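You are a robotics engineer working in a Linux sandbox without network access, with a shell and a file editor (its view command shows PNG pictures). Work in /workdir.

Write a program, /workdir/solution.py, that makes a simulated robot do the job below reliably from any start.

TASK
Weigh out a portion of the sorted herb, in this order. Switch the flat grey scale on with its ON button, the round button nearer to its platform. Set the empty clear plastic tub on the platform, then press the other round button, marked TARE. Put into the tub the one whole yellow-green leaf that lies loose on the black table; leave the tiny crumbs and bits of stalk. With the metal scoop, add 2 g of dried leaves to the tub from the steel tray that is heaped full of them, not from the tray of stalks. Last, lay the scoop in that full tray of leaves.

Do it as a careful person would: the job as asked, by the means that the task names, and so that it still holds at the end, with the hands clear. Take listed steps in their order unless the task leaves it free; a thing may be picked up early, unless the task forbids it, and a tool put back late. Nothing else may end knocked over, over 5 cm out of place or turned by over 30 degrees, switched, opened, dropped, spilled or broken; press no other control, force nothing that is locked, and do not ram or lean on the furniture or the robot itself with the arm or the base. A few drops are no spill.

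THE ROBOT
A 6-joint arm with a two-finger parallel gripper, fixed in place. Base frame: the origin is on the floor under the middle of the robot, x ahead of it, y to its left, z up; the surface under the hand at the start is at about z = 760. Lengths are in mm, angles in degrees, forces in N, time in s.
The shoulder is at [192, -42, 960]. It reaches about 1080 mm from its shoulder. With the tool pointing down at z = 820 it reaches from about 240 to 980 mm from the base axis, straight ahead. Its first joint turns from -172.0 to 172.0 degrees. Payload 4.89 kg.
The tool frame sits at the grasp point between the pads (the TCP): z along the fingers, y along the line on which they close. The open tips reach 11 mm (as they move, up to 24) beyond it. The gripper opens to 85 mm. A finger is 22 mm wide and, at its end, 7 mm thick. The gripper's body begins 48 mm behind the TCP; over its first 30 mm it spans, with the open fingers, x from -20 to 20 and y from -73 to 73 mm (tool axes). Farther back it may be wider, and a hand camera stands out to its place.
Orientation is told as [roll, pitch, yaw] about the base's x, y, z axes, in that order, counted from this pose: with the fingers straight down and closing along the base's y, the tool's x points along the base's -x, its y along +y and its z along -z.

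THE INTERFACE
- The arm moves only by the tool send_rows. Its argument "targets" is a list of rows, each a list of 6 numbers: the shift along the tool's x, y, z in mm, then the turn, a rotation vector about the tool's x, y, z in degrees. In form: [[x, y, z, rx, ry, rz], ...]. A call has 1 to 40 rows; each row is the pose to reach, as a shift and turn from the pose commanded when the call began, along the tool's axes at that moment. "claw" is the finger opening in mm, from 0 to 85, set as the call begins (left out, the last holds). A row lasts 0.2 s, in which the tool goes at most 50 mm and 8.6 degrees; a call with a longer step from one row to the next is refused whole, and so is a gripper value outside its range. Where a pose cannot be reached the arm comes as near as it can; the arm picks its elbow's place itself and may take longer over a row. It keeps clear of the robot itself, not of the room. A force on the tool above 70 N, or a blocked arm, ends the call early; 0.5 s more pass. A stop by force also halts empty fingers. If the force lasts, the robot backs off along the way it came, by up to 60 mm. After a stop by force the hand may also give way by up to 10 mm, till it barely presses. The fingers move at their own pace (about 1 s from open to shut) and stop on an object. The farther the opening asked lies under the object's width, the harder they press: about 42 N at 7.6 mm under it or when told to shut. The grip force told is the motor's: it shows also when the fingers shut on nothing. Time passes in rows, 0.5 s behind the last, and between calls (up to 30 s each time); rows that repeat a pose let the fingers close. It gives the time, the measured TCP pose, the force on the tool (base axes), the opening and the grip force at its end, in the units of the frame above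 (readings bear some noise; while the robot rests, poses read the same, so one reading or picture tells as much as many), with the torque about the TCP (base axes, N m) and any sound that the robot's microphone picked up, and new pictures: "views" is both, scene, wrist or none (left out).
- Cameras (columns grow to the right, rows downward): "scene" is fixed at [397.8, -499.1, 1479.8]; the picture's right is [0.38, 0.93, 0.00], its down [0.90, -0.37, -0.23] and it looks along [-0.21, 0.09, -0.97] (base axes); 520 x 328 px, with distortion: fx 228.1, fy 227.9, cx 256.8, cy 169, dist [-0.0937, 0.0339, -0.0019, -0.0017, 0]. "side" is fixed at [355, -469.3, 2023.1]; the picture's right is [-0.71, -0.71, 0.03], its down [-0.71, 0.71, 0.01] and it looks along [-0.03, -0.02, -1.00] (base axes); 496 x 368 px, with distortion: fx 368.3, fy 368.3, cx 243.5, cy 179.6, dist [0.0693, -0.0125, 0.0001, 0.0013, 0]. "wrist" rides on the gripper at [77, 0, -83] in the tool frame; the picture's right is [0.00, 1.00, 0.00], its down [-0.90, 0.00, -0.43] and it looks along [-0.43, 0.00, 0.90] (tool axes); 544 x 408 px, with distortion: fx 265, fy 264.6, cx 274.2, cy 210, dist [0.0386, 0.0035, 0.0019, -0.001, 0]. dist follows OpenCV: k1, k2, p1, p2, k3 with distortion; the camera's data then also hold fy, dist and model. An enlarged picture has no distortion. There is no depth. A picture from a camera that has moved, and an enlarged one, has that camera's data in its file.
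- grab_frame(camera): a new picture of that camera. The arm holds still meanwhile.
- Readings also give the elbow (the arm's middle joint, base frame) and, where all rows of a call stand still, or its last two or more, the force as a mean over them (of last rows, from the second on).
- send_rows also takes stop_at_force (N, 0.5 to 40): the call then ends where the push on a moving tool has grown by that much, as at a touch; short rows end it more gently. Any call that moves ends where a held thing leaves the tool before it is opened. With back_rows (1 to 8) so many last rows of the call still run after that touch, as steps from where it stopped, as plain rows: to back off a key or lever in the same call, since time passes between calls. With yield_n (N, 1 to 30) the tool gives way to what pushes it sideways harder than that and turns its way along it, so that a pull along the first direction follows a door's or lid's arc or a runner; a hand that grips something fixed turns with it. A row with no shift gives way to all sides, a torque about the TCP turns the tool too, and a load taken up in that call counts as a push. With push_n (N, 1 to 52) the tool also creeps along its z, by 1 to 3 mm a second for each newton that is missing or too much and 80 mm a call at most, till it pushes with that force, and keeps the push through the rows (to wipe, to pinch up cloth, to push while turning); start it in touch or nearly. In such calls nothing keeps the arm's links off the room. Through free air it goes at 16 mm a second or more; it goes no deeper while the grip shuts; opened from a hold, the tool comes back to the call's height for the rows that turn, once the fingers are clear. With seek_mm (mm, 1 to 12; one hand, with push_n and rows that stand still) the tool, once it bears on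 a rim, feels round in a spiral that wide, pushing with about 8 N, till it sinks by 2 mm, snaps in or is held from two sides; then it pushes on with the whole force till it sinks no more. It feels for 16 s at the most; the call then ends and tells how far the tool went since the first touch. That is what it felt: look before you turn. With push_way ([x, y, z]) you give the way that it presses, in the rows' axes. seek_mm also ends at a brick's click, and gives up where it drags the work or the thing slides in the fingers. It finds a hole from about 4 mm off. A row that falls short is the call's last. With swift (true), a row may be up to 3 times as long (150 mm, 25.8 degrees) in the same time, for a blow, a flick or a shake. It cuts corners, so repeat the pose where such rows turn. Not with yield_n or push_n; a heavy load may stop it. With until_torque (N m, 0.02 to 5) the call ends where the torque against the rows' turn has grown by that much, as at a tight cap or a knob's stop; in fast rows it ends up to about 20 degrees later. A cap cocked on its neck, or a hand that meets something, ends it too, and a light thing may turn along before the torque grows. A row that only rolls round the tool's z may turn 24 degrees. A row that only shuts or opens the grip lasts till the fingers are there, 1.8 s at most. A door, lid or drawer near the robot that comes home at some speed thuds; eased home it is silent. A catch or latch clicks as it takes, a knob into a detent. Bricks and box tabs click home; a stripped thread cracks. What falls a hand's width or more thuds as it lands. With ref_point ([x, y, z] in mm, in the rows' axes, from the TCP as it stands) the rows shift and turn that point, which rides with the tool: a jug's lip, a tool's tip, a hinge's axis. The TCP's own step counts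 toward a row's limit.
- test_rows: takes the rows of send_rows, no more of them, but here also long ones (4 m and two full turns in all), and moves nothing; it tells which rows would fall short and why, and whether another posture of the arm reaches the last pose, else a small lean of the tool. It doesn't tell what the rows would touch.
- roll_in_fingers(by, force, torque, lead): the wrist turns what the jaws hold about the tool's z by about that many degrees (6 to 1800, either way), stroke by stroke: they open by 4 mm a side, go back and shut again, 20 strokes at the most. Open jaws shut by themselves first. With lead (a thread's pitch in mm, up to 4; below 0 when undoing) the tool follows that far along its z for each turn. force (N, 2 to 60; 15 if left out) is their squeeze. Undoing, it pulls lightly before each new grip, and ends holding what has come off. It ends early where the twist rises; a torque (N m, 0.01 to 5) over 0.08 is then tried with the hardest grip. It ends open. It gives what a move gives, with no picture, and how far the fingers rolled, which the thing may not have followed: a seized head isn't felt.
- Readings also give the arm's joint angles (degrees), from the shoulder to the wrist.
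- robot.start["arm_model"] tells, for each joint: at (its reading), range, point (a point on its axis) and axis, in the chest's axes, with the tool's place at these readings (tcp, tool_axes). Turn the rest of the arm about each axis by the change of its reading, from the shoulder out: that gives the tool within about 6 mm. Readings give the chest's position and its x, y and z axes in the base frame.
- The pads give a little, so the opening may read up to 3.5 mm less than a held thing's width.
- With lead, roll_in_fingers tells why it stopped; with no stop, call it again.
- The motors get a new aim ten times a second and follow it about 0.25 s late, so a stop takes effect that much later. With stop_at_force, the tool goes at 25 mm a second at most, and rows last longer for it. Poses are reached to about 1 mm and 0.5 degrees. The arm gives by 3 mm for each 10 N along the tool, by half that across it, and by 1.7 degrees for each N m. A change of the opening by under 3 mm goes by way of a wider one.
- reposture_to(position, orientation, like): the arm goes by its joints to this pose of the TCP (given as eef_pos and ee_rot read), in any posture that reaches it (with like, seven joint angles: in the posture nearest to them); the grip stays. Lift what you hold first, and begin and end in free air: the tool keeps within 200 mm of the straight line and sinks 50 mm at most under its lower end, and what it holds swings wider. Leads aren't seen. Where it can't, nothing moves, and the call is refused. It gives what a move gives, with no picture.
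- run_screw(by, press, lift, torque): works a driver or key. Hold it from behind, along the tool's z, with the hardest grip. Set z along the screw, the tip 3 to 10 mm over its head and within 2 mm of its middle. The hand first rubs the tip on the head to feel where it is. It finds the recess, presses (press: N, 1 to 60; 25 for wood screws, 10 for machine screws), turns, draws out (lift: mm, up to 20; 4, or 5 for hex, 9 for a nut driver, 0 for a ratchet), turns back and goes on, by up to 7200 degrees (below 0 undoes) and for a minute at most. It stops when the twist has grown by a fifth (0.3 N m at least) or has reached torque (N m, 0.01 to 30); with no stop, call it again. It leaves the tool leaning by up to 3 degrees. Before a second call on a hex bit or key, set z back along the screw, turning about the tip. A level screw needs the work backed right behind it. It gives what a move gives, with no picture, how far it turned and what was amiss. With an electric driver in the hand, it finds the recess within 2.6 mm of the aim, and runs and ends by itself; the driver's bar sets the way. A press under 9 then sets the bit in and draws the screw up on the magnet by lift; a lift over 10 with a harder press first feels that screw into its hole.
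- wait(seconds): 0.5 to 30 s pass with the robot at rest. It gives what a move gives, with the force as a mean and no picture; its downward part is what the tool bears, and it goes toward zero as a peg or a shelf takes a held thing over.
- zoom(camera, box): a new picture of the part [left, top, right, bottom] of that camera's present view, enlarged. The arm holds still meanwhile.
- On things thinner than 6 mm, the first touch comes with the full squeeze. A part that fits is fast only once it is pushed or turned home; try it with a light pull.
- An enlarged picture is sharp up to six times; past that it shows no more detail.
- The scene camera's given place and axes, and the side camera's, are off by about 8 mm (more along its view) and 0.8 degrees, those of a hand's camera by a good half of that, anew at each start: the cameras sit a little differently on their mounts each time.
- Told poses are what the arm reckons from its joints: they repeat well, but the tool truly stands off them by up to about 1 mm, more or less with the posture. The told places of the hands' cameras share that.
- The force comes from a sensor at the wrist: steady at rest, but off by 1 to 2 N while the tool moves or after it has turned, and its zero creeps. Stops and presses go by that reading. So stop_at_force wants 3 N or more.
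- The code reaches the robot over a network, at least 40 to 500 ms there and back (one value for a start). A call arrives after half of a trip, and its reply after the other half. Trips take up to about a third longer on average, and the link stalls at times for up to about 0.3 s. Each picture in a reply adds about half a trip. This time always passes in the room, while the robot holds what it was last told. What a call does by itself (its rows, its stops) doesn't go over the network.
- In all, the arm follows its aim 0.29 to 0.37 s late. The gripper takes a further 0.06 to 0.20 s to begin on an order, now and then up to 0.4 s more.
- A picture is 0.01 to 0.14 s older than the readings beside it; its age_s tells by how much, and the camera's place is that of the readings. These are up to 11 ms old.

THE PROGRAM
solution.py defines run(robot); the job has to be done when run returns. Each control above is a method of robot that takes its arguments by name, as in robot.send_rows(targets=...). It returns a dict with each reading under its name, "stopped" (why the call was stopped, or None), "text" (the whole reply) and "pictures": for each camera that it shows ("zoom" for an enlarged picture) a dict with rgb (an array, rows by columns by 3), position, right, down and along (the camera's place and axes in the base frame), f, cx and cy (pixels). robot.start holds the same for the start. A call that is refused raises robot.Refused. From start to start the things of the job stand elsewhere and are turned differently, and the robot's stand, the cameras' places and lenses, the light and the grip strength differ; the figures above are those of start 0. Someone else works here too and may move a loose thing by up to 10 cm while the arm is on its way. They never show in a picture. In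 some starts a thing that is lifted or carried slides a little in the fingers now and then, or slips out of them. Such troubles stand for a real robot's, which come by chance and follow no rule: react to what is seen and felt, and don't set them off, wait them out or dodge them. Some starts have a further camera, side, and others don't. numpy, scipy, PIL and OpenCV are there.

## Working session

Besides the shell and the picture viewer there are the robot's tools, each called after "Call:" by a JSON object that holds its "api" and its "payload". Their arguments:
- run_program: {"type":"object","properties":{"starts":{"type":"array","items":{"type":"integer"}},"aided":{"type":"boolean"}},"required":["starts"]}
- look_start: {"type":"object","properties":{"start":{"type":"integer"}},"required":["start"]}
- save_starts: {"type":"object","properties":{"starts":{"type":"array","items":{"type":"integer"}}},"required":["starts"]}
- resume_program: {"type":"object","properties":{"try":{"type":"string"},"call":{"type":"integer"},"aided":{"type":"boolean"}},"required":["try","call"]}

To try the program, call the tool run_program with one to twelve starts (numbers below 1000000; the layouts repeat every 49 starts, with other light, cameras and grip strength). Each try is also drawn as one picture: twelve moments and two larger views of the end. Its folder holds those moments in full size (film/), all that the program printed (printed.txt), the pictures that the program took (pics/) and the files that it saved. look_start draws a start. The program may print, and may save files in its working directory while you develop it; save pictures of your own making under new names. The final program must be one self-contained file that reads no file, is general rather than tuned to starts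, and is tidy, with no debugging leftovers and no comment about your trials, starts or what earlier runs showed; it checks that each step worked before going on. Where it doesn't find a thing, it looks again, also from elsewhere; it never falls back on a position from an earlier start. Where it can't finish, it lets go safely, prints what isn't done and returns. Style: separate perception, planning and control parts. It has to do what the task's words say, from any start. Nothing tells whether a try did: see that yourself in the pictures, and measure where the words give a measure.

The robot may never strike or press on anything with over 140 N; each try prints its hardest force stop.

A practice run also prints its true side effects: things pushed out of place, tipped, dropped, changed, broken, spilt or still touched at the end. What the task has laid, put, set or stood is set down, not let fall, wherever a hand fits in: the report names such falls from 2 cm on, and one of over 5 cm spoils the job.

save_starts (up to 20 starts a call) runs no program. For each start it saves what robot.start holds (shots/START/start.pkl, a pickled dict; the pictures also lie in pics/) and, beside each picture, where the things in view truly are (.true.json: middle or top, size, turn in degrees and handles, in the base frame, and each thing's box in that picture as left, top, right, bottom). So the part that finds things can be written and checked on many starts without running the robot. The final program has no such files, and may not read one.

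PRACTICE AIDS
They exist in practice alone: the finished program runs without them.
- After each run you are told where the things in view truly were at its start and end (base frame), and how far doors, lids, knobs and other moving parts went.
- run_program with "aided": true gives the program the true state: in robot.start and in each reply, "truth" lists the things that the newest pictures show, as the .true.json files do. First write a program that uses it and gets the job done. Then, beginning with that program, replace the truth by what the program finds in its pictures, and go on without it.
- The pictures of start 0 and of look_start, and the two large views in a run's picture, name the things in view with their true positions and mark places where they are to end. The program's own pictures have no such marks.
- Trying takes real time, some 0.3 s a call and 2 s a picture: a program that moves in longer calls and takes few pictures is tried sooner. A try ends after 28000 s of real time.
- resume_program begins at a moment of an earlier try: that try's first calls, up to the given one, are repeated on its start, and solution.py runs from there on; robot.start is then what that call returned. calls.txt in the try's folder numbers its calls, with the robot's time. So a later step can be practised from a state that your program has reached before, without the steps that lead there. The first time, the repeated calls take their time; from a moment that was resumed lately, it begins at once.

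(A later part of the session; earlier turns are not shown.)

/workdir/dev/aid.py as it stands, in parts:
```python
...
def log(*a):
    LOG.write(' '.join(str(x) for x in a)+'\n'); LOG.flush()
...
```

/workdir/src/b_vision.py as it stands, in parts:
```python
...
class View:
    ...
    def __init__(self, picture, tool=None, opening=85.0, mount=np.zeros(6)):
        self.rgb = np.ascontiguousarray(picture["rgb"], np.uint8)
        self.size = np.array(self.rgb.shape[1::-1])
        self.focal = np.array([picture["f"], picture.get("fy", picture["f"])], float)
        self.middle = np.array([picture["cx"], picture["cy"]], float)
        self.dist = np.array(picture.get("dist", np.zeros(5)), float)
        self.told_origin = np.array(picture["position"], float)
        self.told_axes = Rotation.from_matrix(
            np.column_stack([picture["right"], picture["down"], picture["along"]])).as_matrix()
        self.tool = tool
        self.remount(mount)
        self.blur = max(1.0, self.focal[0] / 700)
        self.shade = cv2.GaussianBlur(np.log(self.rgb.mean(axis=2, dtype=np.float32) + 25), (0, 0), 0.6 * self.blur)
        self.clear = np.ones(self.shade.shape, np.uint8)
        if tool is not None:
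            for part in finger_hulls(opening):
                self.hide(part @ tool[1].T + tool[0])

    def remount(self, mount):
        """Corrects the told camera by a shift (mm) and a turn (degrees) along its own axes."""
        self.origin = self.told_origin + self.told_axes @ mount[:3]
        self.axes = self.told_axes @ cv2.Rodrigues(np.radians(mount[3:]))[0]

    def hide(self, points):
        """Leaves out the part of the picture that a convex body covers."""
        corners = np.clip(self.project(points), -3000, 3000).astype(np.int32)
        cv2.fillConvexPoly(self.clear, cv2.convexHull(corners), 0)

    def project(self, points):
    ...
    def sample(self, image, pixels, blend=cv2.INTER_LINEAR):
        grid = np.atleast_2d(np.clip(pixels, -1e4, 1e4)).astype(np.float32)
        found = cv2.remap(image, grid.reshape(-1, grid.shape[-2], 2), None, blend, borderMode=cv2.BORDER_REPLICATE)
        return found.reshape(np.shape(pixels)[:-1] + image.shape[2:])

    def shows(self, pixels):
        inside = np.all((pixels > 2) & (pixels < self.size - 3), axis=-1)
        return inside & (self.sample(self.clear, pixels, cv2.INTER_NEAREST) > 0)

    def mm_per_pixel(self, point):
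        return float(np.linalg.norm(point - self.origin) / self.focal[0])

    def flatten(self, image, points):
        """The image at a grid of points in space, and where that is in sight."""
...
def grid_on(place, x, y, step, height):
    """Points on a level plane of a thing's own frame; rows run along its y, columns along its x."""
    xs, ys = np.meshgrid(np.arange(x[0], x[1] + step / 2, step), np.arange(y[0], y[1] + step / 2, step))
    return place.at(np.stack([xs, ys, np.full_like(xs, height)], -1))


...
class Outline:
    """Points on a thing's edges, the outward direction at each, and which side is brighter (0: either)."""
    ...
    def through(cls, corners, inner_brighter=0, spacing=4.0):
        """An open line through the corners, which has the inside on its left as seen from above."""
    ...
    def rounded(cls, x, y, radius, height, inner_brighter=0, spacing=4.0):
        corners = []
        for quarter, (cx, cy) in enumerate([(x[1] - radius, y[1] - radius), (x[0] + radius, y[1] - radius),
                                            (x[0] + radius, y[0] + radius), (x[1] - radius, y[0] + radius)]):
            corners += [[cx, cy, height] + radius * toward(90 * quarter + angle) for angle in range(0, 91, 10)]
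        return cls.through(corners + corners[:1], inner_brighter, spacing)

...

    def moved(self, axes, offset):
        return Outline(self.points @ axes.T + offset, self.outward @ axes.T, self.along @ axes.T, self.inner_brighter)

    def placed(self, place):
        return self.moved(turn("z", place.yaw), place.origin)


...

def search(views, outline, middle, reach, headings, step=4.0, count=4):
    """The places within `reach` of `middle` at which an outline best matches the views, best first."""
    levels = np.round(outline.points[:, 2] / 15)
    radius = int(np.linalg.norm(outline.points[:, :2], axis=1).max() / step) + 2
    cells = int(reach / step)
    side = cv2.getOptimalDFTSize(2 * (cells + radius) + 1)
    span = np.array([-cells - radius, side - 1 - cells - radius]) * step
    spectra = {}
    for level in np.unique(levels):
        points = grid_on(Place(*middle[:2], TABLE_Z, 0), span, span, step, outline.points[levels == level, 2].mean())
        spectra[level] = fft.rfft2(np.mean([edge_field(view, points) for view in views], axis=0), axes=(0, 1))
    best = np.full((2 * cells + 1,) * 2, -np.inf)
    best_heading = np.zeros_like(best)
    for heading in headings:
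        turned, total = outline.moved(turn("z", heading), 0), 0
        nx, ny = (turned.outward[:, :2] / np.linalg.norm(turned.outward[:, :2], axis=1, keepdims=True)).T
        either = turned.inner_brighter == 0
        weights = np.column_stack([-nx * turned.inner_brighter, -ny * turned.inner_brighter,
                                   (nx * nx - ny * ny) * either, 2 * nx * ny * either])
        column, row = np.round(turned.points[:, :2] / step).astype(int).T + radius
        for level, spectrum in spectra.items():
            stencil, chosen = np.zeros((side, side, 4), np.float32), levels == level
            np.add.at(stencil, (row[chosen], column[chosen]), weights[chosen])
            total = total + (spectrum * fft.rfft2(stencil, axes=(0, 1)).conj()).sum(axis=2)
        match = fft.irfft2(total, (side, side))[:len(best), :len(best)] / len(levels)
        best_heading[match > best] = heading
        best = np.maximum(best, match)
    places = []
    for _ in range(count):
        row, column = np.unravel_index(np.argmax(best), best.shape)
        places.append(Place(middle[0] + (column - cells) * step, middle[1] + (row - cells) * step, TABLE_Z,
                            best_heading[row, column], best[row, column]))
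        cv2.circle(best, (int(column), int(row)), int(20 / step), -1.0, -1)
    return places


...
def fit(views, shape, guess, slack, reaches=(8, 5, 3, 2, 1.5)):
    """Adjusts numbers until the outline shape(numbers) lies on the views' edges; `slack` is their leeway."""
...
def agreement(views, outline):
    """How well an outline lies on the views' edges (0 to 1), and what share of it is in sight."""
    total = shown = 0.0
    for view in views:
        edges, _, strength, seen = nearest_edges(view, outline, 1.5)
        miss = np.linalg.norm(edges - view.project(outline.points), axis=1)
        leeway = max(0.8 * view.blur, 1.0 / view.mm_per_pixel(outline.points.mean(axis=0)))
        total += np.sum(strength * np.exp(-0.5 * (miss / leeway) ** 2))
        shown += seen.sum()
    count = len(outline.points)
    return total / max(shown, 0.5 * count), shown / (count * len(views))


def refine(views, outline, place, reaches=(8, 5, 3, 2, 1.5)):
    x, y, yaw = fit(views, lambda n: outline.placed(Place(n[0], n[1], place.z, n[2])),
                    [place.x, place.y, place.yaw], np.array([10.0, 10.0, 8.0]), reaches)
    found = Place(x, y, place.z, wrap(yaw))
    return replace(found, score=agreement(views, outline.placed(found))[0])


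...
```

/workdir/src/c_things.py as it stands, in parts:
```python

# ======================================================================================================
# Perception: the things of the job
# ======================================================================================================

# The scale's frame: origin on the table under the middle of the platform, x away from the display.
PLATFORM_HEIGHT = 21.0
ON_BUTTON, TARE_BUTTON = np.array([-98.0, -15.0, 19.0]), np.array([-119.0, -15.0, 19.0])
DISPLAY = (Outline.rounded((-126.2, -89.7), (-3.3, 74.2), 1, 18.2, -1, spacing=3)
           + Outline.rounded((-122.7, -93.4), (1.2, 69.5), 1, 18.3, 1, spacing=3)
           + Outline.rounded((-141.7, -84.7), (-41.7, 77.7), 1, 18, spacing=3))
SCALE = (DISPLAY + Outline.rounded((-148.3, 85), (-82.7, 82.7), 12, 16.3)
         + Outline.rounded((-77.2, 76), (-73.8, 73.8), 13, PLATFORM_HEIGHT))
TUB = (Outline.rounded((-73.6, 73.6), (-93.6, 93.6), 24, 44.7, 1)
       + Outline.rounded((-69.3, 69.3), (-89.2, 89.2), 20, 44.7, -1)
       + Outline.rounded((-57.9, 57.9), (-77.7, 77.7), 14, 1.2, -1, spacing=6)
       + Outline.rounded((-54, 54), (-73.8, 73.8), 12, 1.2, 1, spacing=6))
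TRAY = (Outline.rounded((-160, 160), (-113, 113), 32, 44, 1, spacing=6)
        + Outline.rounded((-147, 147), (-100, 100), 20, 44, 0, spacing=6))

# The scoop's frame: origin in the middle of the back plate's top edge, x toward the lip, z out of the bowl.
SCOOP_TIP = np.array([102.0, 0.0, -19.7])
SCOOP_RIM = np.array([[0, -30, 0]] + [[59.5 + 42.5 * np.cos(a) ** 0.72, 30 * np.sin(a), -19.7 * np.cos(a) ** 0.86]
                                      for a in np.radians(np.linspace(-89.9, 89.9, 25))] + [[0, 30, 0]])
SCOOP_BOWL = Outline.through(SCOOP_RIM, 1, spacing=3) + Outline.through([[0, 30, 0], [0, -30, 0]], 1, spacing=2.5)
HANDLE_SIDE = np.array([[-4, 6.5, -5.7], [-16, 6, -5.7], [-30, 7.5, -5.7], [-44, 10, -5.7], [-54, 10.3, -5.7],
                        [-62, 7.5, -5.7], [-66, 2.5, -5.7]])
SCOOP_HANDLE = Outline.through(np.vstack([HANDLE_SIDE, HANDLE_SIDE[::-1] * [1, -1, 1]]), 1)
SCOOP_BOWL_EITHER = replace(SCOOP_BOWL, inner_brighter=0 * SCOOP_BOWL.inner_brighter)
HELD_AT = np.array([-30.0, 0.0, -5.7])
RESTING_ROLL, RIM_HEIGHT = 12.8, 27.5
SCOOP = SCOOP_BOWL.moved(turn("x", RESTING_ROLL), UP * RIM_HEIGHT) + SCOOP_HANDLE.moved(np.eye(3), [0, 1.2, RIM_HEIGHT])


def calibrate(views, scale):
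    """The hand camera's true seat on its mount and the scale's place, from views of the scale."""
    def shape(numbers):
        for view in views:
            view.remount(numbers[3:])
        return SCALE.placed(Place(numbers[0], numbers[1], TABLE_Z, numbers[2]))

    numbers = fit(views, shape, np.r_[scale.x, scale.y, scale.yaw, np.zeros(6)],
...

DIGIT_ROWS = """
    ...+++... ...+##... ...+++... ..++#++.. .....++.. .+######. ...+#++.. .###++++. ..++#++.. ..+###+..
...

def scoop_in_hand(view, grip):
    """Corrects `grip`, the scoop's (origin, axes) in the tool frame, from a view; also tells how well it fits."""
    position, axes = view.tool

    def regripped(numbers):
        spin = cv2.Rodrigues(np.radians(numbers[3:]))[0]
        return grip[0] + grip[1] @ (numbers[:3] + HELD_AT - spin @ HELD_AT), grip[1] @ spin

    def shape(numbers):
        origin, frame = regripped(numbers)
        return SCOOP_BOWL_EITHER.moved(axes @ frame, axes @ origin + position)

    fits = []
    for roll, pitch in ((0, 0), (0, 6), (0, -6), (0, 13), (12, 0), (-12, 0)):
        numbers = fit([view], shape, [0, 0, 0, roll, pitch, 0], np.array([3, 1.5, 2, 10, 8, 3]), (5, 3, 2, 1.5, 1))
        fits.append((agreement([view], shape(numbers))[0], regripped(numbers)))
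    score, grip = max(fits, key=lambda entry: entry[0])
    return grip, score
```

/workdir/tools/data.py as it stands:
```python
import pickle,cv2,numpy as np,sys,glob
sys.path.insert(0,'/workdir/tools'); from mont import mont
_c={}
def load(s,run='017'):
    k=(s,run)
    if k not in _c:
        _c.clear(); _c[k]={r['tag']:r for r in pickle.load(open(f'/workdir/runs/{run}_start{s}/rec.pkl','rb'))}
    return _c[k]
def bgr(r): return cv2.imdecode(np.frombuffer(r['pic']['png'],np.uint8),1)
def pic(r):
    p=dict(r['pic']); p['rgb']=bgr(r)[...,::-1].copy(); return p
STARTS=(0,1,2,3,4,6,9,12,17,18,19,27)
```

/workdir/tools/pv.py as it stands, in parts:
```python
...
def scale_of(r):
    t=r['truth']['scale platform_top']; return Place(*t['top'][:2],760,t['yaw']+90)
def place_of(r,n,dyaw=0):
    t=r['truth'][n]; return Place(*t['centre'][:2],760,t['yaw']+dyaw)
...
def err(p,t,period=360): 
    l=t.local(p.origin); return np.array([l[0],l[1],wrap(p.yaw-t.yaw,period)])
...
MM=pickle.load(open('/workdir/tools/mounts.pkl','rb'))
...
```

```bash
cd /workdir && cat > src/a_geometry.py <<'E'
"""Weighs out 2 g of dried herb: scale on, tub on it, tare, one leaf, scooped leaves, scoop into the tray.

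Lengths are in mm, angles in degrees, forces in N and masses in g, all in the robot's base frame.
"""
from dataclasses import dataclass, replace
from typing import Callable, NamedTuple

import cv2
import numpy as np
from scipy import fft
from scipy.spatial.transform import Rotation

# ======================================================================================================
# Geometry
# ======================================================================================================

TABLE_Z = 760.0
UP = np.array([0.0, 0.0, 1.0])
TOOL_DOWN = np.diag([-1.0, 1.0, -1.0])
LENS_IN_TOOL = np.array([77.0, 0.0, -83.0])


def turn(axes, degrees):
    return Rotation.from_euler(axes, degrees, degrees=True).as_matrix()


def angle_between(axes, other):
    return float(np.degrees(np.arccos(np.clip((np.trace(axes.T @ other) - 1) / 2, -1, 1))))


def wrap(angle, period=360.0):
    return (angle + period / 2) % period - period / 2


def toward(heading):
    return np.array([np.cos(np.radians(heading)), np.sin(np.radians(heading)), 0.0])


def heading_of(vector):
    return float(np.degrees(np.arctan2(vector[1], vector[0])))


def tool_axes(heading, lean=0.0, roll=0.0):
    """Tool pointing down with its camera side toward `heading`; `lean` swings the fingertips that way."""
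    return turn("z", heading + 180) @ TOOL_DOWN @ turn("y", lean) @ turn("x", roll)


class Pose(NamedTuple):
    position: np.ndarray
    axes: np.ndarray

    def at(self, local):
        return np.asarray(local, float) @ self.axes.T + self.position

    def __matmul__(self, inner):
        return Pose(self.at(inner.position), self.axes @ inner.axes)

    @property
    def inverse(self):
        return Pose(-self.position @ self.axes, self.axes.T)

    def shifted(self, offset):
        return Pose(self.position + offset, self.axes)


def pose_of(reply):
    return Pose(np.array(reply["eef_pos"], float), turn("xyz", reply["ee_rot"]) @ TOOL_DOWN)


@dataclass
class Place:
    """Where a thing lies, and how well it matched its model there."""
    x: float
    y: float
    z: float = TABLE_Z
    yaw: float = 0.0
    pitch: float = 0.0
    roll: float = 0.0
    score: float = 0.0

    @property
    def origin(self):
        return np.array([self.x, self.y, self.z])

    @property
    def pose(self):
        return Pose(self.origin, turn("ZYX", [self.yaw, self.pitch, self.roll]))

    def at(self, local):
        return self.pose.at(local)

    def local(self, point):
        return self.pose.inverse.at(point)

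    def distance(self, other):
        return float(np.hypot(self.x - other.x, self.y - other.y))

    def turned_like(self, other):
        """The same place of a thing that looks alike from both ends, with the yaw nearer to the other's."""
        if abs(wrap(self.yaw - other.yaw)) <= 90:
            return self
        return replace(self, yaw=wrap(self.yaw + 180), pitch=-self.pitch, roll=-self.roll)
E
python3 - <<'E'
s=open('/workdir/src/b_vision.py').read()
s=s.replace("self.hide(part @ tool[1].T + tool[0])","self.hide(tool.at(part))")
s=s.replace('''    def moved(self, axes, offset):
        return Outline(self.points @ axes.T + offset, self.outward @ axes.T, self.along @ axes.T, self.inner_brighter)

    def placed(self, place):
        return self.moved(turn("z", place.yaw), place.origin)
''','''    def placed(self, pose):
        return Outline(pose.at(self.points), self.outward @ pose.axes.T, self.along @ pose.axes.T, self.inner_brighter)
''')
s=s.replace('''def search(views, outline, middle, reach, headings, step=4.0, count=4):
    """The places within `reach` of `middle` at which an outline best matches the views, best first."""
    levels =''','''def search(views, outline, near, reach, headings, step, count):
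    """The places within `reach` of `near`, and as high and tilted, where an outline best matches the views."""
    outline = outline.placed(replace(near, x=0, y=0, z=0, yaw=0).pose)
    levels =''')
s=s.replace("grid_on(Place(*middle[:2], TABLE_Z, 0), span","grid_on(Place(*near.origin), span")
s=s.replace('outline.moved(turn("z", heading), 0), 0','outline.placed(Pose(np.zeros(3), turn("z", heading))), 0')
s=s.replace('''        places.append(Place(middle[0] + (column - cells) * step, middle[1] + (row - cells) * step, TABLE_Z,
                            best_heading[row, column], best[row, column]))''','''        places.append(replace(near, x=near.x + (column - cells) * step, y=near.y + (row - cells) * step,
                              yaw=best_heading[row, column]))''')
a=s.index('def refine(')
s=s[:a]+'''def refine(views, outline, place, reaches=(8, 5, 3, 2, 1.5), **leeway):
    """Fits a thing's x, y and yaw to the views, and also its z, pitch or roll where they are given leeway."""
    leeway = dict(x=10.0, y=10.0, yaw=8.0) | leeway

    def moved(numbers):
        return replace(place, **dict(zip(leeway, map(float, numbers))))

    found = moved(fit(views, lambda numbers: outline.placed(moved(numbers).pose),
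                      [getattr(place, name) for name in leeway], np.array(list(leeway.values())), reaches))
    return replace(found, score=agreement(views, outline.placed(found.pose)))


def best_first(places):
    return sorted(places, key=lambda place: -place.score)


def locate(views, outline, near, reach, headings, step=3.0, count=4):
    """Searches for an outline and refines the best matches."""
    rough = search(views, outline, near, reach, headings, step, count)
    return best_first(refine(views, outline, place) for place in rough)
'''
s=s.replace('''    """How well an outline lies on the views' edges (0 to 1), and what share of it is in sight."""''','''    """How well an outline lies on the views' edges, from 0 to 1; less where under half of it is in sight."""''')
s=s.replace('''    count = len(outline.points)
    return total / max(shown, 0.5 * count), shown / (count * len(views))''','''    return float(total / max(shown, 0.5 * len(outline.points)))''')
s=s.replace('''    def mm_per_pixel(''','''    def on_table(self):
        """The spot of the table that lies in the middle of the picture's free part."""
        ray = self.axes @ [0, 0 if self.tool is None else -0.2, 1]
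        return Place(*(self.origin + ray * (TABLE_Z - self.origin[2]) / min(ray[2], -0.3))[:2])

    def mm_per_pixel(''')
open('/workdir/src/b_vision.py','w').write(s)
E
python3 - <<'E'
old=open('/workdir/src/c_things.py').read()
digits=old[old.index('DIGIT_ROWS = '):old.index('def scoop_in_hand')]
s='''

# ======================================================================================================
# Perception: the things of the job
# ======================================================================================================

# The scale's frame: origin on the table under the middle of the platform, x away from the display.
PLATFORM_HEIGHT = 21.0
ON_BUTTON, TARE_BUTTON = np.array([-98.0, -15.0, 19.0]), np.array([-119.0, -15.0, 19.0])
DISPLAY_MIDDLE = np.array([-108.0, 35.0, 18.0])
DISPLAY = (Outline.rounded((-126.2, -89.7), (-3.3, 74.2), 1, 18.2, -1, spacing=3)
           + Outline.rounded((-122.7, -93.4), (1.2, 69.5), 1, 18.3, 1, spacing=3)
           + Outline.rounded((-141.7, -84.7), (-41.7, 77.7), 1, 18, spacing=3))
SCALE = (DISPLAY + Outline.rounded((-148.3, 85), (-82.7, 82.7), 12, 16.3)
         + Outline.rounded((-77.2, 76), (-73.8, 73.8), 13, PLATFORM_HEIGHT))

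# The tub's frame has y along its length, a tray's frame has x along its length.
TUB_HALF, TUB_HEIGHT = np.array([73.6, 93.6]), 44.7
TUB = (Outline.rounded((-73.6, 73.6), (-93.6, 93.6), 24, TUB_HEIGHT, 1)
       + Outline.rounded((-69.3, 69.3), (-89.2, 89.2), 20, TUB_HEIGHT, -1)
       + Outline.rounded((-57.9, 57.9), (-77.7, 77.7), 14, 1.2, -1, spacing=6)
       + Outline.rounded((-54, 54), (-73.8, 73.8), 12, 1.2, 1, spacing=6))
TRAY = (Outline.rounded((-160, 160), (-113, 113), 32, 44, 1, spacing=6)
        + Outline.rounded((-147, 147), (-100, 100), 20, 44, 0, spacing=6))

# The scoop's frame: origin in the middle of the back plate's top edge, x toward the lip, z out of the bowl.
SCOOP_LIP = np.array([102.0, 0.0, -19.7])
SCOOP_NECK = np.array([-30.0, 0.0, -5.7])
SCOOP_DEPTH, RESTING_ROLL = 27.5, 12.8
SCOOP_RIM = np.array([[0, -30, 0]] + [[59.5 + 42.5 * np.cos(a) ** 0.72, 30 * np.sin(a), -19.7 * np.cos(a) ** 0.86]
                                      for a in np.radians(np.linspace(-89.9, 89.9, 25))] + [[0, 30, 0]])
HANDLE_SIDE = np.array([[-4, 6.5, -5.7], [-16, 6, -5.7], [-30, 7.5, -5.7], [-44, 10, -5.7], [-54, 10.3, -5.7],
                        [-62, 7.5, -5.7], [-66, 2.5, -5.7]])
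BOWL = Outline.through(SCOOP_RIM, spacing=3) + Outline.through([[0, 30, 0], [0, -30, 0]], spacing=2.5)
SCOOP = (replace(BOWL, inner_brighter=np.ones(len(BOWL.points)))
         + Outline.through(np.vstack([HANDLE_SIDE, HANDLE_SIDE[::-1] * [1, -1, 1]]), 1))


def accepted(places, least):
    places = best_first(places)
    return places[0] if places and places[0].score >= least else None


def find_scale(view, near, reach):
    return accepted(locate([view], SCALE, near, reach, range(0, 360, 6), step=5, count=3), 0.42)


def calibrate(views, scale):
    """The hand camera's true seat on its mount and the scale's place, from views of the scale."""
    def shape(numbers):
        for view in views:
            view.remount(numbers[3:])
        return SCALE.placed(Place(numbers[0], numbers[1], yaw=numbers[2]).pose)

    numbers = fit(views, shape, np.r_[scale.x, scale.y, scale.yaw, np.zeros(6)],
                  np.array([15, 15, 3, 4, 4, 7, 0.5, 0.5, 0.5]), (14, 10, 7, 5, 3, 2, 1.5, 1.5))
    poorest = min(agreement([view], shape(numbers)) for view in views)
    return numbers[3:], Place(numbers[0], numbers[1], yaw=numbers[2], score=poorest)


def find_tub(view, near, reach):
    """The tub, standing on the table, on the platform or aslant between the two."""
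    level = [place for height in (0, PLATFORM_HEIGHT)
             for place in locate([view], TUB, Place(near.x, near.y, TABLE_Z + height), reach, range(0, 180, 5))]
    best = best_first(level)[0]
    aslant = refine([view], TUB, best, z=10.0, pitch=6.0, roll=6.0)
    tub = accepted([best, replace(aslant, score=aslant.score - 0.12)], 0.5)
    return tub and tub.turned_like(near)


def find_scoop(view, near, reach):
    """The scoop, lying on its bowl at about the height at which it was last seen."""
    lying = Place(near.x, near.y, max(near.z, TABLE_Z + SCOOP_DEPTH))
    rough = search([view], SCOOP, lying, reach, range(0, 360, 6), step=3, count=5)
    return accepted([refine([view], SCOOP, replace(place, roll=roll), roll=6.0)
                     for place in rough for roll in (RESTING_ROLL, -RESTING_ROLL)], 0.47)


def scoop_in_hand(view, hold):
    """The scoop's pose in the tool frame as the view shows it, near `hold`; None if it is not made out."""
    def slid(numbers):
        spin = cv2.Rodrigues(np.radians(numbers[3:]))[0]
        return hold @ Pose(numbers[:3] + SCOOP_NECK - spin @ SCOOP_NECK, spin)

    def shape(numbers):
        return BOWL.placed(view.tool @ slid(numbers))

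    fits = []
    for roll, pitch in ((0, 0), (0, -6), (12, 0), (-12, 0), (0, 6), (0, 12), (0, 18), (0, 25), (0, 32)):
        numbers = fit([view], shape, [0, 0, 0, roll, pitch, 0], np.array([3, 1.5, 2, 10, 8, 3]), (5, 3, 2, 1.5, 1))
        fits.append((agreement([view], shape(numbers)) - 0.002 * np.linalg.norm(numbers[3:]), slid(numbers)))
    score, found = max(fits, key=lambda entry: entry[0])
    return found if score > 0.42 else None


def platform_colour(views, scale):
    """The grey of the scale's platform, against which other colours are judged."""
    points = grid_on(scale, (-55, 55), (-55, 55), 5, PLATFORM_HEIGHT)
    colours = [np.median(view.sample(view.rgb, view.project(points)), axis=(0, 1)) for view in views]
    return sorted(colours, key=sum)[(len(colours) - 1) // 2]


def plant_mask(rgb, grey, least=0.2):
    """Where a picture is yellow-green to tan."""
    red, green, blue = np.moveaxis(rgb.astype(np.float32) / grey.astype(np.float32), -1, 0)
    lesser, redness = np.minimum(red, green), np.log((red + 0.05) / (green + 0.05))
    return ((lesser - blue) / (lesser + 0.1) > least) & (redness > -0.1) & (redness < 0.45)


def find_leaf(view, near, reach, grey):
    """The whole leaf that lies by itself; its yaw runs along its length."""
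    step = float(np.clip(view.mm_per_pixel(near.origin), 0.8, 1.5))
    points = grid_on(Place(*near.origin), (-reach, reach), (-reach, reach), step, 4)
    rgb, seen = view.flatten(view.rgb, points)
    mask = (plant_mask(rgb, grey, 0.24) & seen).astype(np.uint8)
    solid = cv2.morphologyEx(mask, cv2.MORPH_OPEN, cv2.getStructuringElement(cv2.MORPH_ELLIPSE, (5, 5)))
    count, labels, stats, _ = cv2.connectedComponentsWithStats(solid)
    leaves = []
    for label in range(1, count):
        if not 350 < stats[label, cv2.CC_STAT_AREA] * step ** 2 < 1100:
            continue
        blob = points[labels == label][:, :2]
        spread, ways = np.linalg.eigh(np.cov(blob.T))
        width, length = 4 * np.sqrt(spread)
        leaf = Place(*blob.mean(axis=0), near.z, heading_of(ways[:, 1]))
        ring = view.project(leaf.at([toward(a) * [32, 25, 0] + UP * 4 for a in range(0, 360, 10)]))
        crowded = np.mean(plant_mask(view.sample(view.rgb, ring), grey, 0.24) | ~view.shows(ring) * 0)
        leaf.score = float(np.exp(-((length - 38) / 9) ** 2 - ((width - 23) / 7) ** 2 - (crowded / 0.25) ** 2))
        leaves.append(leaf.turned_like(near))
    return accepted(leaves, 0.55)


def find_trays(view, grey):
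    """The steel trays in a view, fullest first; a tray's score is the share of its floor under herb."""
    trays = []
    for tray in locate([view], TRAY, view.on_table(), 400, range(0, 180, 4), step=4, count=6):
        if tray.score > 0.45 and all(tray.distance(other) > 200 for other in trays):
            rgb, seen = view.flatten(view.rgb, grid_on(tray, (-120, 120), (-75, 75), 4, 22))
            trays.append(replace(tray, score=(plant_mask(rgb, grey) & seen).sum() / max(seen.sum(), seen.size / 2)))
    return best_first(trays)


def herb_area_in_tub(view, tub, grey):
    """The area of the tub's floor, in square mm, that lies under leaves."""
    step = 0.7
    rgb, seen = view.flatten(view.rgb, grid_on(tub, (-62, 62), (-82, 82), step, 5))
    return float((plant_mask(rgb, grey) & seen).sum() * step ** 2)


def load_mask(views, hold, grey):
    """Leaves on the held scoop: they keep their place in pictures between which the hand has moved."""
    first = views[0]
    margin = np.vstack([SCOOP_RIM, SCOOP_RIM[1:-1] * [1.2, 1.5, 1], SCOOP_RIM[1:-1] * [1.2, 1.5, 0]])
    region = np.zeros(first.shade.shape, np.uint8)
    cv2.fillConvexPoly(region, cv2.convexHull(first.project((first.tool @ hold).at(margin)).astype(np.int32)), 1)
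    mask = region > 0
    for view in views:
        mask &= plant_mask(cv2.GaussianBlur(view.rgb, (0, 0), 0.8), grey, 0.22)
    for view in views[1:]:
        change = first.shade - view.shade
        change -= cv2.GaussianBlur(change, (0, 0), 3)
        detail = first.shade + view.shade
        detail -= cv2.GaussianBlur(detail, (0, 0), 3)
        mask &= cv2.GaussianBlur(change ** 2, (0, 0), 2.5) < 0.2 * cv2.GaussianBlur(detail ** 2, (0, 0), 2.5)
    return cv2.morphologyEx(mask.astype(np.uint8), cv2.MORPH_OPEN, np.ones((2, 2), np.uint8))


def load_area(views, hold, grey):
    """The area, in square mm, of the leaves that the held scoop carries."""
    bowl = (views[0].tool @ hold).at([60, 0, -15])
    depth = (bowl - views[0].origin) @ views[0].axes[:, 2]
    return float(load_mask(views, hold, grey).sum() * (depth / views[0].focal[0]) ** 2)


'''.replace(" | ~view.shows(ring) * 0","")+digits.rstrip()+'\n'
open('/workdir/src/c_things.py','w').write(s)
p=open('/workdir/tools/pv.py').read()
open('/workdir/tools/pv.py','w').write(p)
E
cat > /tmp/t13.py <<'E'
exec(open('/workdir/tools/pv.py').read())
def f(p,t,per=360): return 'None' if p is None else f"{p.score:.2f} {np.abs(err(p,t,per)).max():.0f} z{p.z-760:.0f} r{p.roll:.0f}"
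for s in STARTS:
    D=load(s); S=scale_of(D['mid']); V=lambda t:view(D[t],MM[s]); t0=time.time()
    print(s,'tub',*[f(find_tub(V(t),V(t).on_table(),350),place_of(D[t],'weighing tub'),180)+' |' for t in ('right','left','tub_top','tub_pre0','tub_at','tub_on','tare_before','leaf_in','held_look','held_look_z0') if t in D])
    def sc(t): T=place_of(D[t],'tea scoop',180); return Place(*T.at([-17.5,0,0]),T.yaw)
    print('   scoop',*[f(find_scoop(V(t),V(t).on_table(),350),sc(t))+' |' for t in ('right','left','back','scoop_high','scoop_top','scoop_pre0') if t in D],round(time.time()-t0,1))
E
python3 /tmp/t13.py
```

```text
0 tub 0.85 1 z0 r-0 | None | 0.87 1 z0 r-0 | 0.80 1 z0 r-0 | 0.64 2 z0 r-0 | 0.76 2 z21 r-0 | 0.55 2 z21 r-0 | 0.75 2 z21 r-0 |
   scoop 0.47 384 z28 r17 | 0.76 3 z28 r12 | 0.49 602 z28 r5 | 0.73 2 z28 r12 | 0.66 1 z28 r11 | 0.74 2 z28 r11 | 5.9
1 tub 0.83 0 z0 r-0 | None | 0.84 0 z0 r-0 | 0.69 1 z0 r-0 | 0.72 2 z0 r-0 | 0.74 0 z21 r0 | 0.54 1 z21 r0 | 0.77 0 z21 r0 | 0.63 0 z21 r0 | 0.62 1 z21 r0 |
   scoop None | 0.52 2 z28 r10 | 0.51 552 z28 r8 | 0.61 1 z28 r11 | 0.59 1 z28 r12 | 0.58 1 z28 r13 | 6.9
2 tub 0.89 1 z0 r0 | None | 0.88 1 z0 r0 | 0.81 1 z0 r0 | 0.74 1 z0 r0 | 0.78 1 z21 r-0 | 0.51 1 z21 r-0 | 0.75 1 z21 r-0 | 0.62 2 z21 r-0 | 0.64 1 z21 r-0 |
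   scoop 0.47 224 z28 r17 | 0.55 2 z28 r14 | 0.48 504 z28 r5 | 0.62 1 z28 r12 | 0.71 1 z28 r12 | 0.66 1 z28 r10 | 7.0
3 tub 0.83 1 z0 r-0 | None | 0.86 0 z0 r-0 | 0.80 1 z0 r-0 | 0.80 1 z0 r-0 | None | None | None | None | None |
   scoop None | 0.75 1 z28 r11 | 0.49 498 z28 r6 | 0.63 1 z28 r11 | 0.70 1 z28 r11 | 0.72 12 z28 r15 | 6.7
4 tub 0.62 2 z0 r-0 | None | 0.81 1 z0 r-0 | 0.62 1 z0 r-0 | 0.64 1 z0 r-0 | 0.72 1 z21 r0 | 0.55 0 z21 r0 | 0.72 0 z21 r0 | 0.59 1 z21 r0 | None |
   scoop None | 0.72 1 z28 r10 | 0.49 559 z28 r8 | 0.70 1 z28 r9 | 0.62 1 z28 r9 | 0.63 1 z28 r10 | 7.2
6 tub 0.81 1 z0 r0 | None | 0.84 0 z0 r0 | 0.63 0 z0 r0 | 0.70 0 z0 r0 | 0.78 1 z21 r-0 | 0.51 1 z21 r-0 | 0.77 1 z21 r-0 | 0.74 1 z21 r-0 | 0.79 1 z21 r-0 |
   scoop None | 0.73 1 z28 r11 | 0.51 434 z28 r6 | 0.66 1 z28 r11 | 0.67 1 z28 r10 | 0.67 1 z28 r11 | 7.7
9 tub 0.83 2 z0 r0 | None | 0.85 2 z0 r0 | 0.69 2 z0 r0 | 0.71 2 z0 r0 | 0.75 1 z21 r-0 | None | 0.76 1 z21 r-0 | 0.62 1 z21 r-0 | 0.64 1 z21 r-0 |
   scoop None | 0.78 1 z28 r15 | 0.48 560 z28 r6 | 0.74 1 z28 r11 | 0.67 1 z28 r11 | 0.70 1 z28 r11 | 7.4
12 tub 0.76 1 z0 r-0 | None | 0.83 1 z0 r-0 | 0.77 1 z0 r-0 | 0.70 1 z0 r-0 | 0.75 1 z21 r0 | None | 0.76 0 z21 r0 | 0.64 1 z21 r0 | None |
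   scoop None | 0.66 1 z28 r10 | 0.48 556 z28 r9 | 0.69 1 z28 r11 | 0.66 1 z28 r9 | 0.67 1 z28 r10 | 8.8
17 tub 0.72 1 z0 r0 | None | 0.74 1 z0 r0 | 0.77 1 z0 r0 | 0.84 1 z0 r0 | None | None | None | None | None |
   scoop None | 0.64 1 z28 r11 | 0.48 537 z28 r9 | 0.59 0 z28 r-8 | 0.60 0 z28 r10 | 0.65 1 z28 r13 | 8.5
18 tub 0.86 2 z0 r0 | None | 0.87 1 z0 r0 | 0.80 1 z0 r0 | 0.80 1 z0 r0 | None | None | None | None | None |
   scoop None | 0.76 1 z28 r12 | 0.49 551 z28 r6 | 0.72 1 z28 r11 | 0.72 1 z28 r11 | 0.75 1 z28 r11 | 9.0
19 tub 0.80 1 z0 r0 | None | 0.86 1 z0 r0 | 0.80 1 z0 r0 | None | None | None | None | None | None |
   scoop None | 0.72 1 z28 r15 | 0.49 471 z28 r7 | 0.64 2 z28 r12 | 0.60 2 z28 r12 | 0.63 2 z28 r12 | 8.8
27 tub 0.66 1 z0 r0 | None | 0.82 1 z0 r0 | 0.74 1 z0 r0 | 0.68 1 z0 r0 | 0.73 1 z21 r0 | None | 0.72 1 z21 r0 |
   scoop None | 0.54 1 z28 r14 | 0.48 497 z28 r8 | 0.57 1 z28 r9 | 0.62 1 z28 r9 | 0.68 1 z28 r11 | 7.5
```

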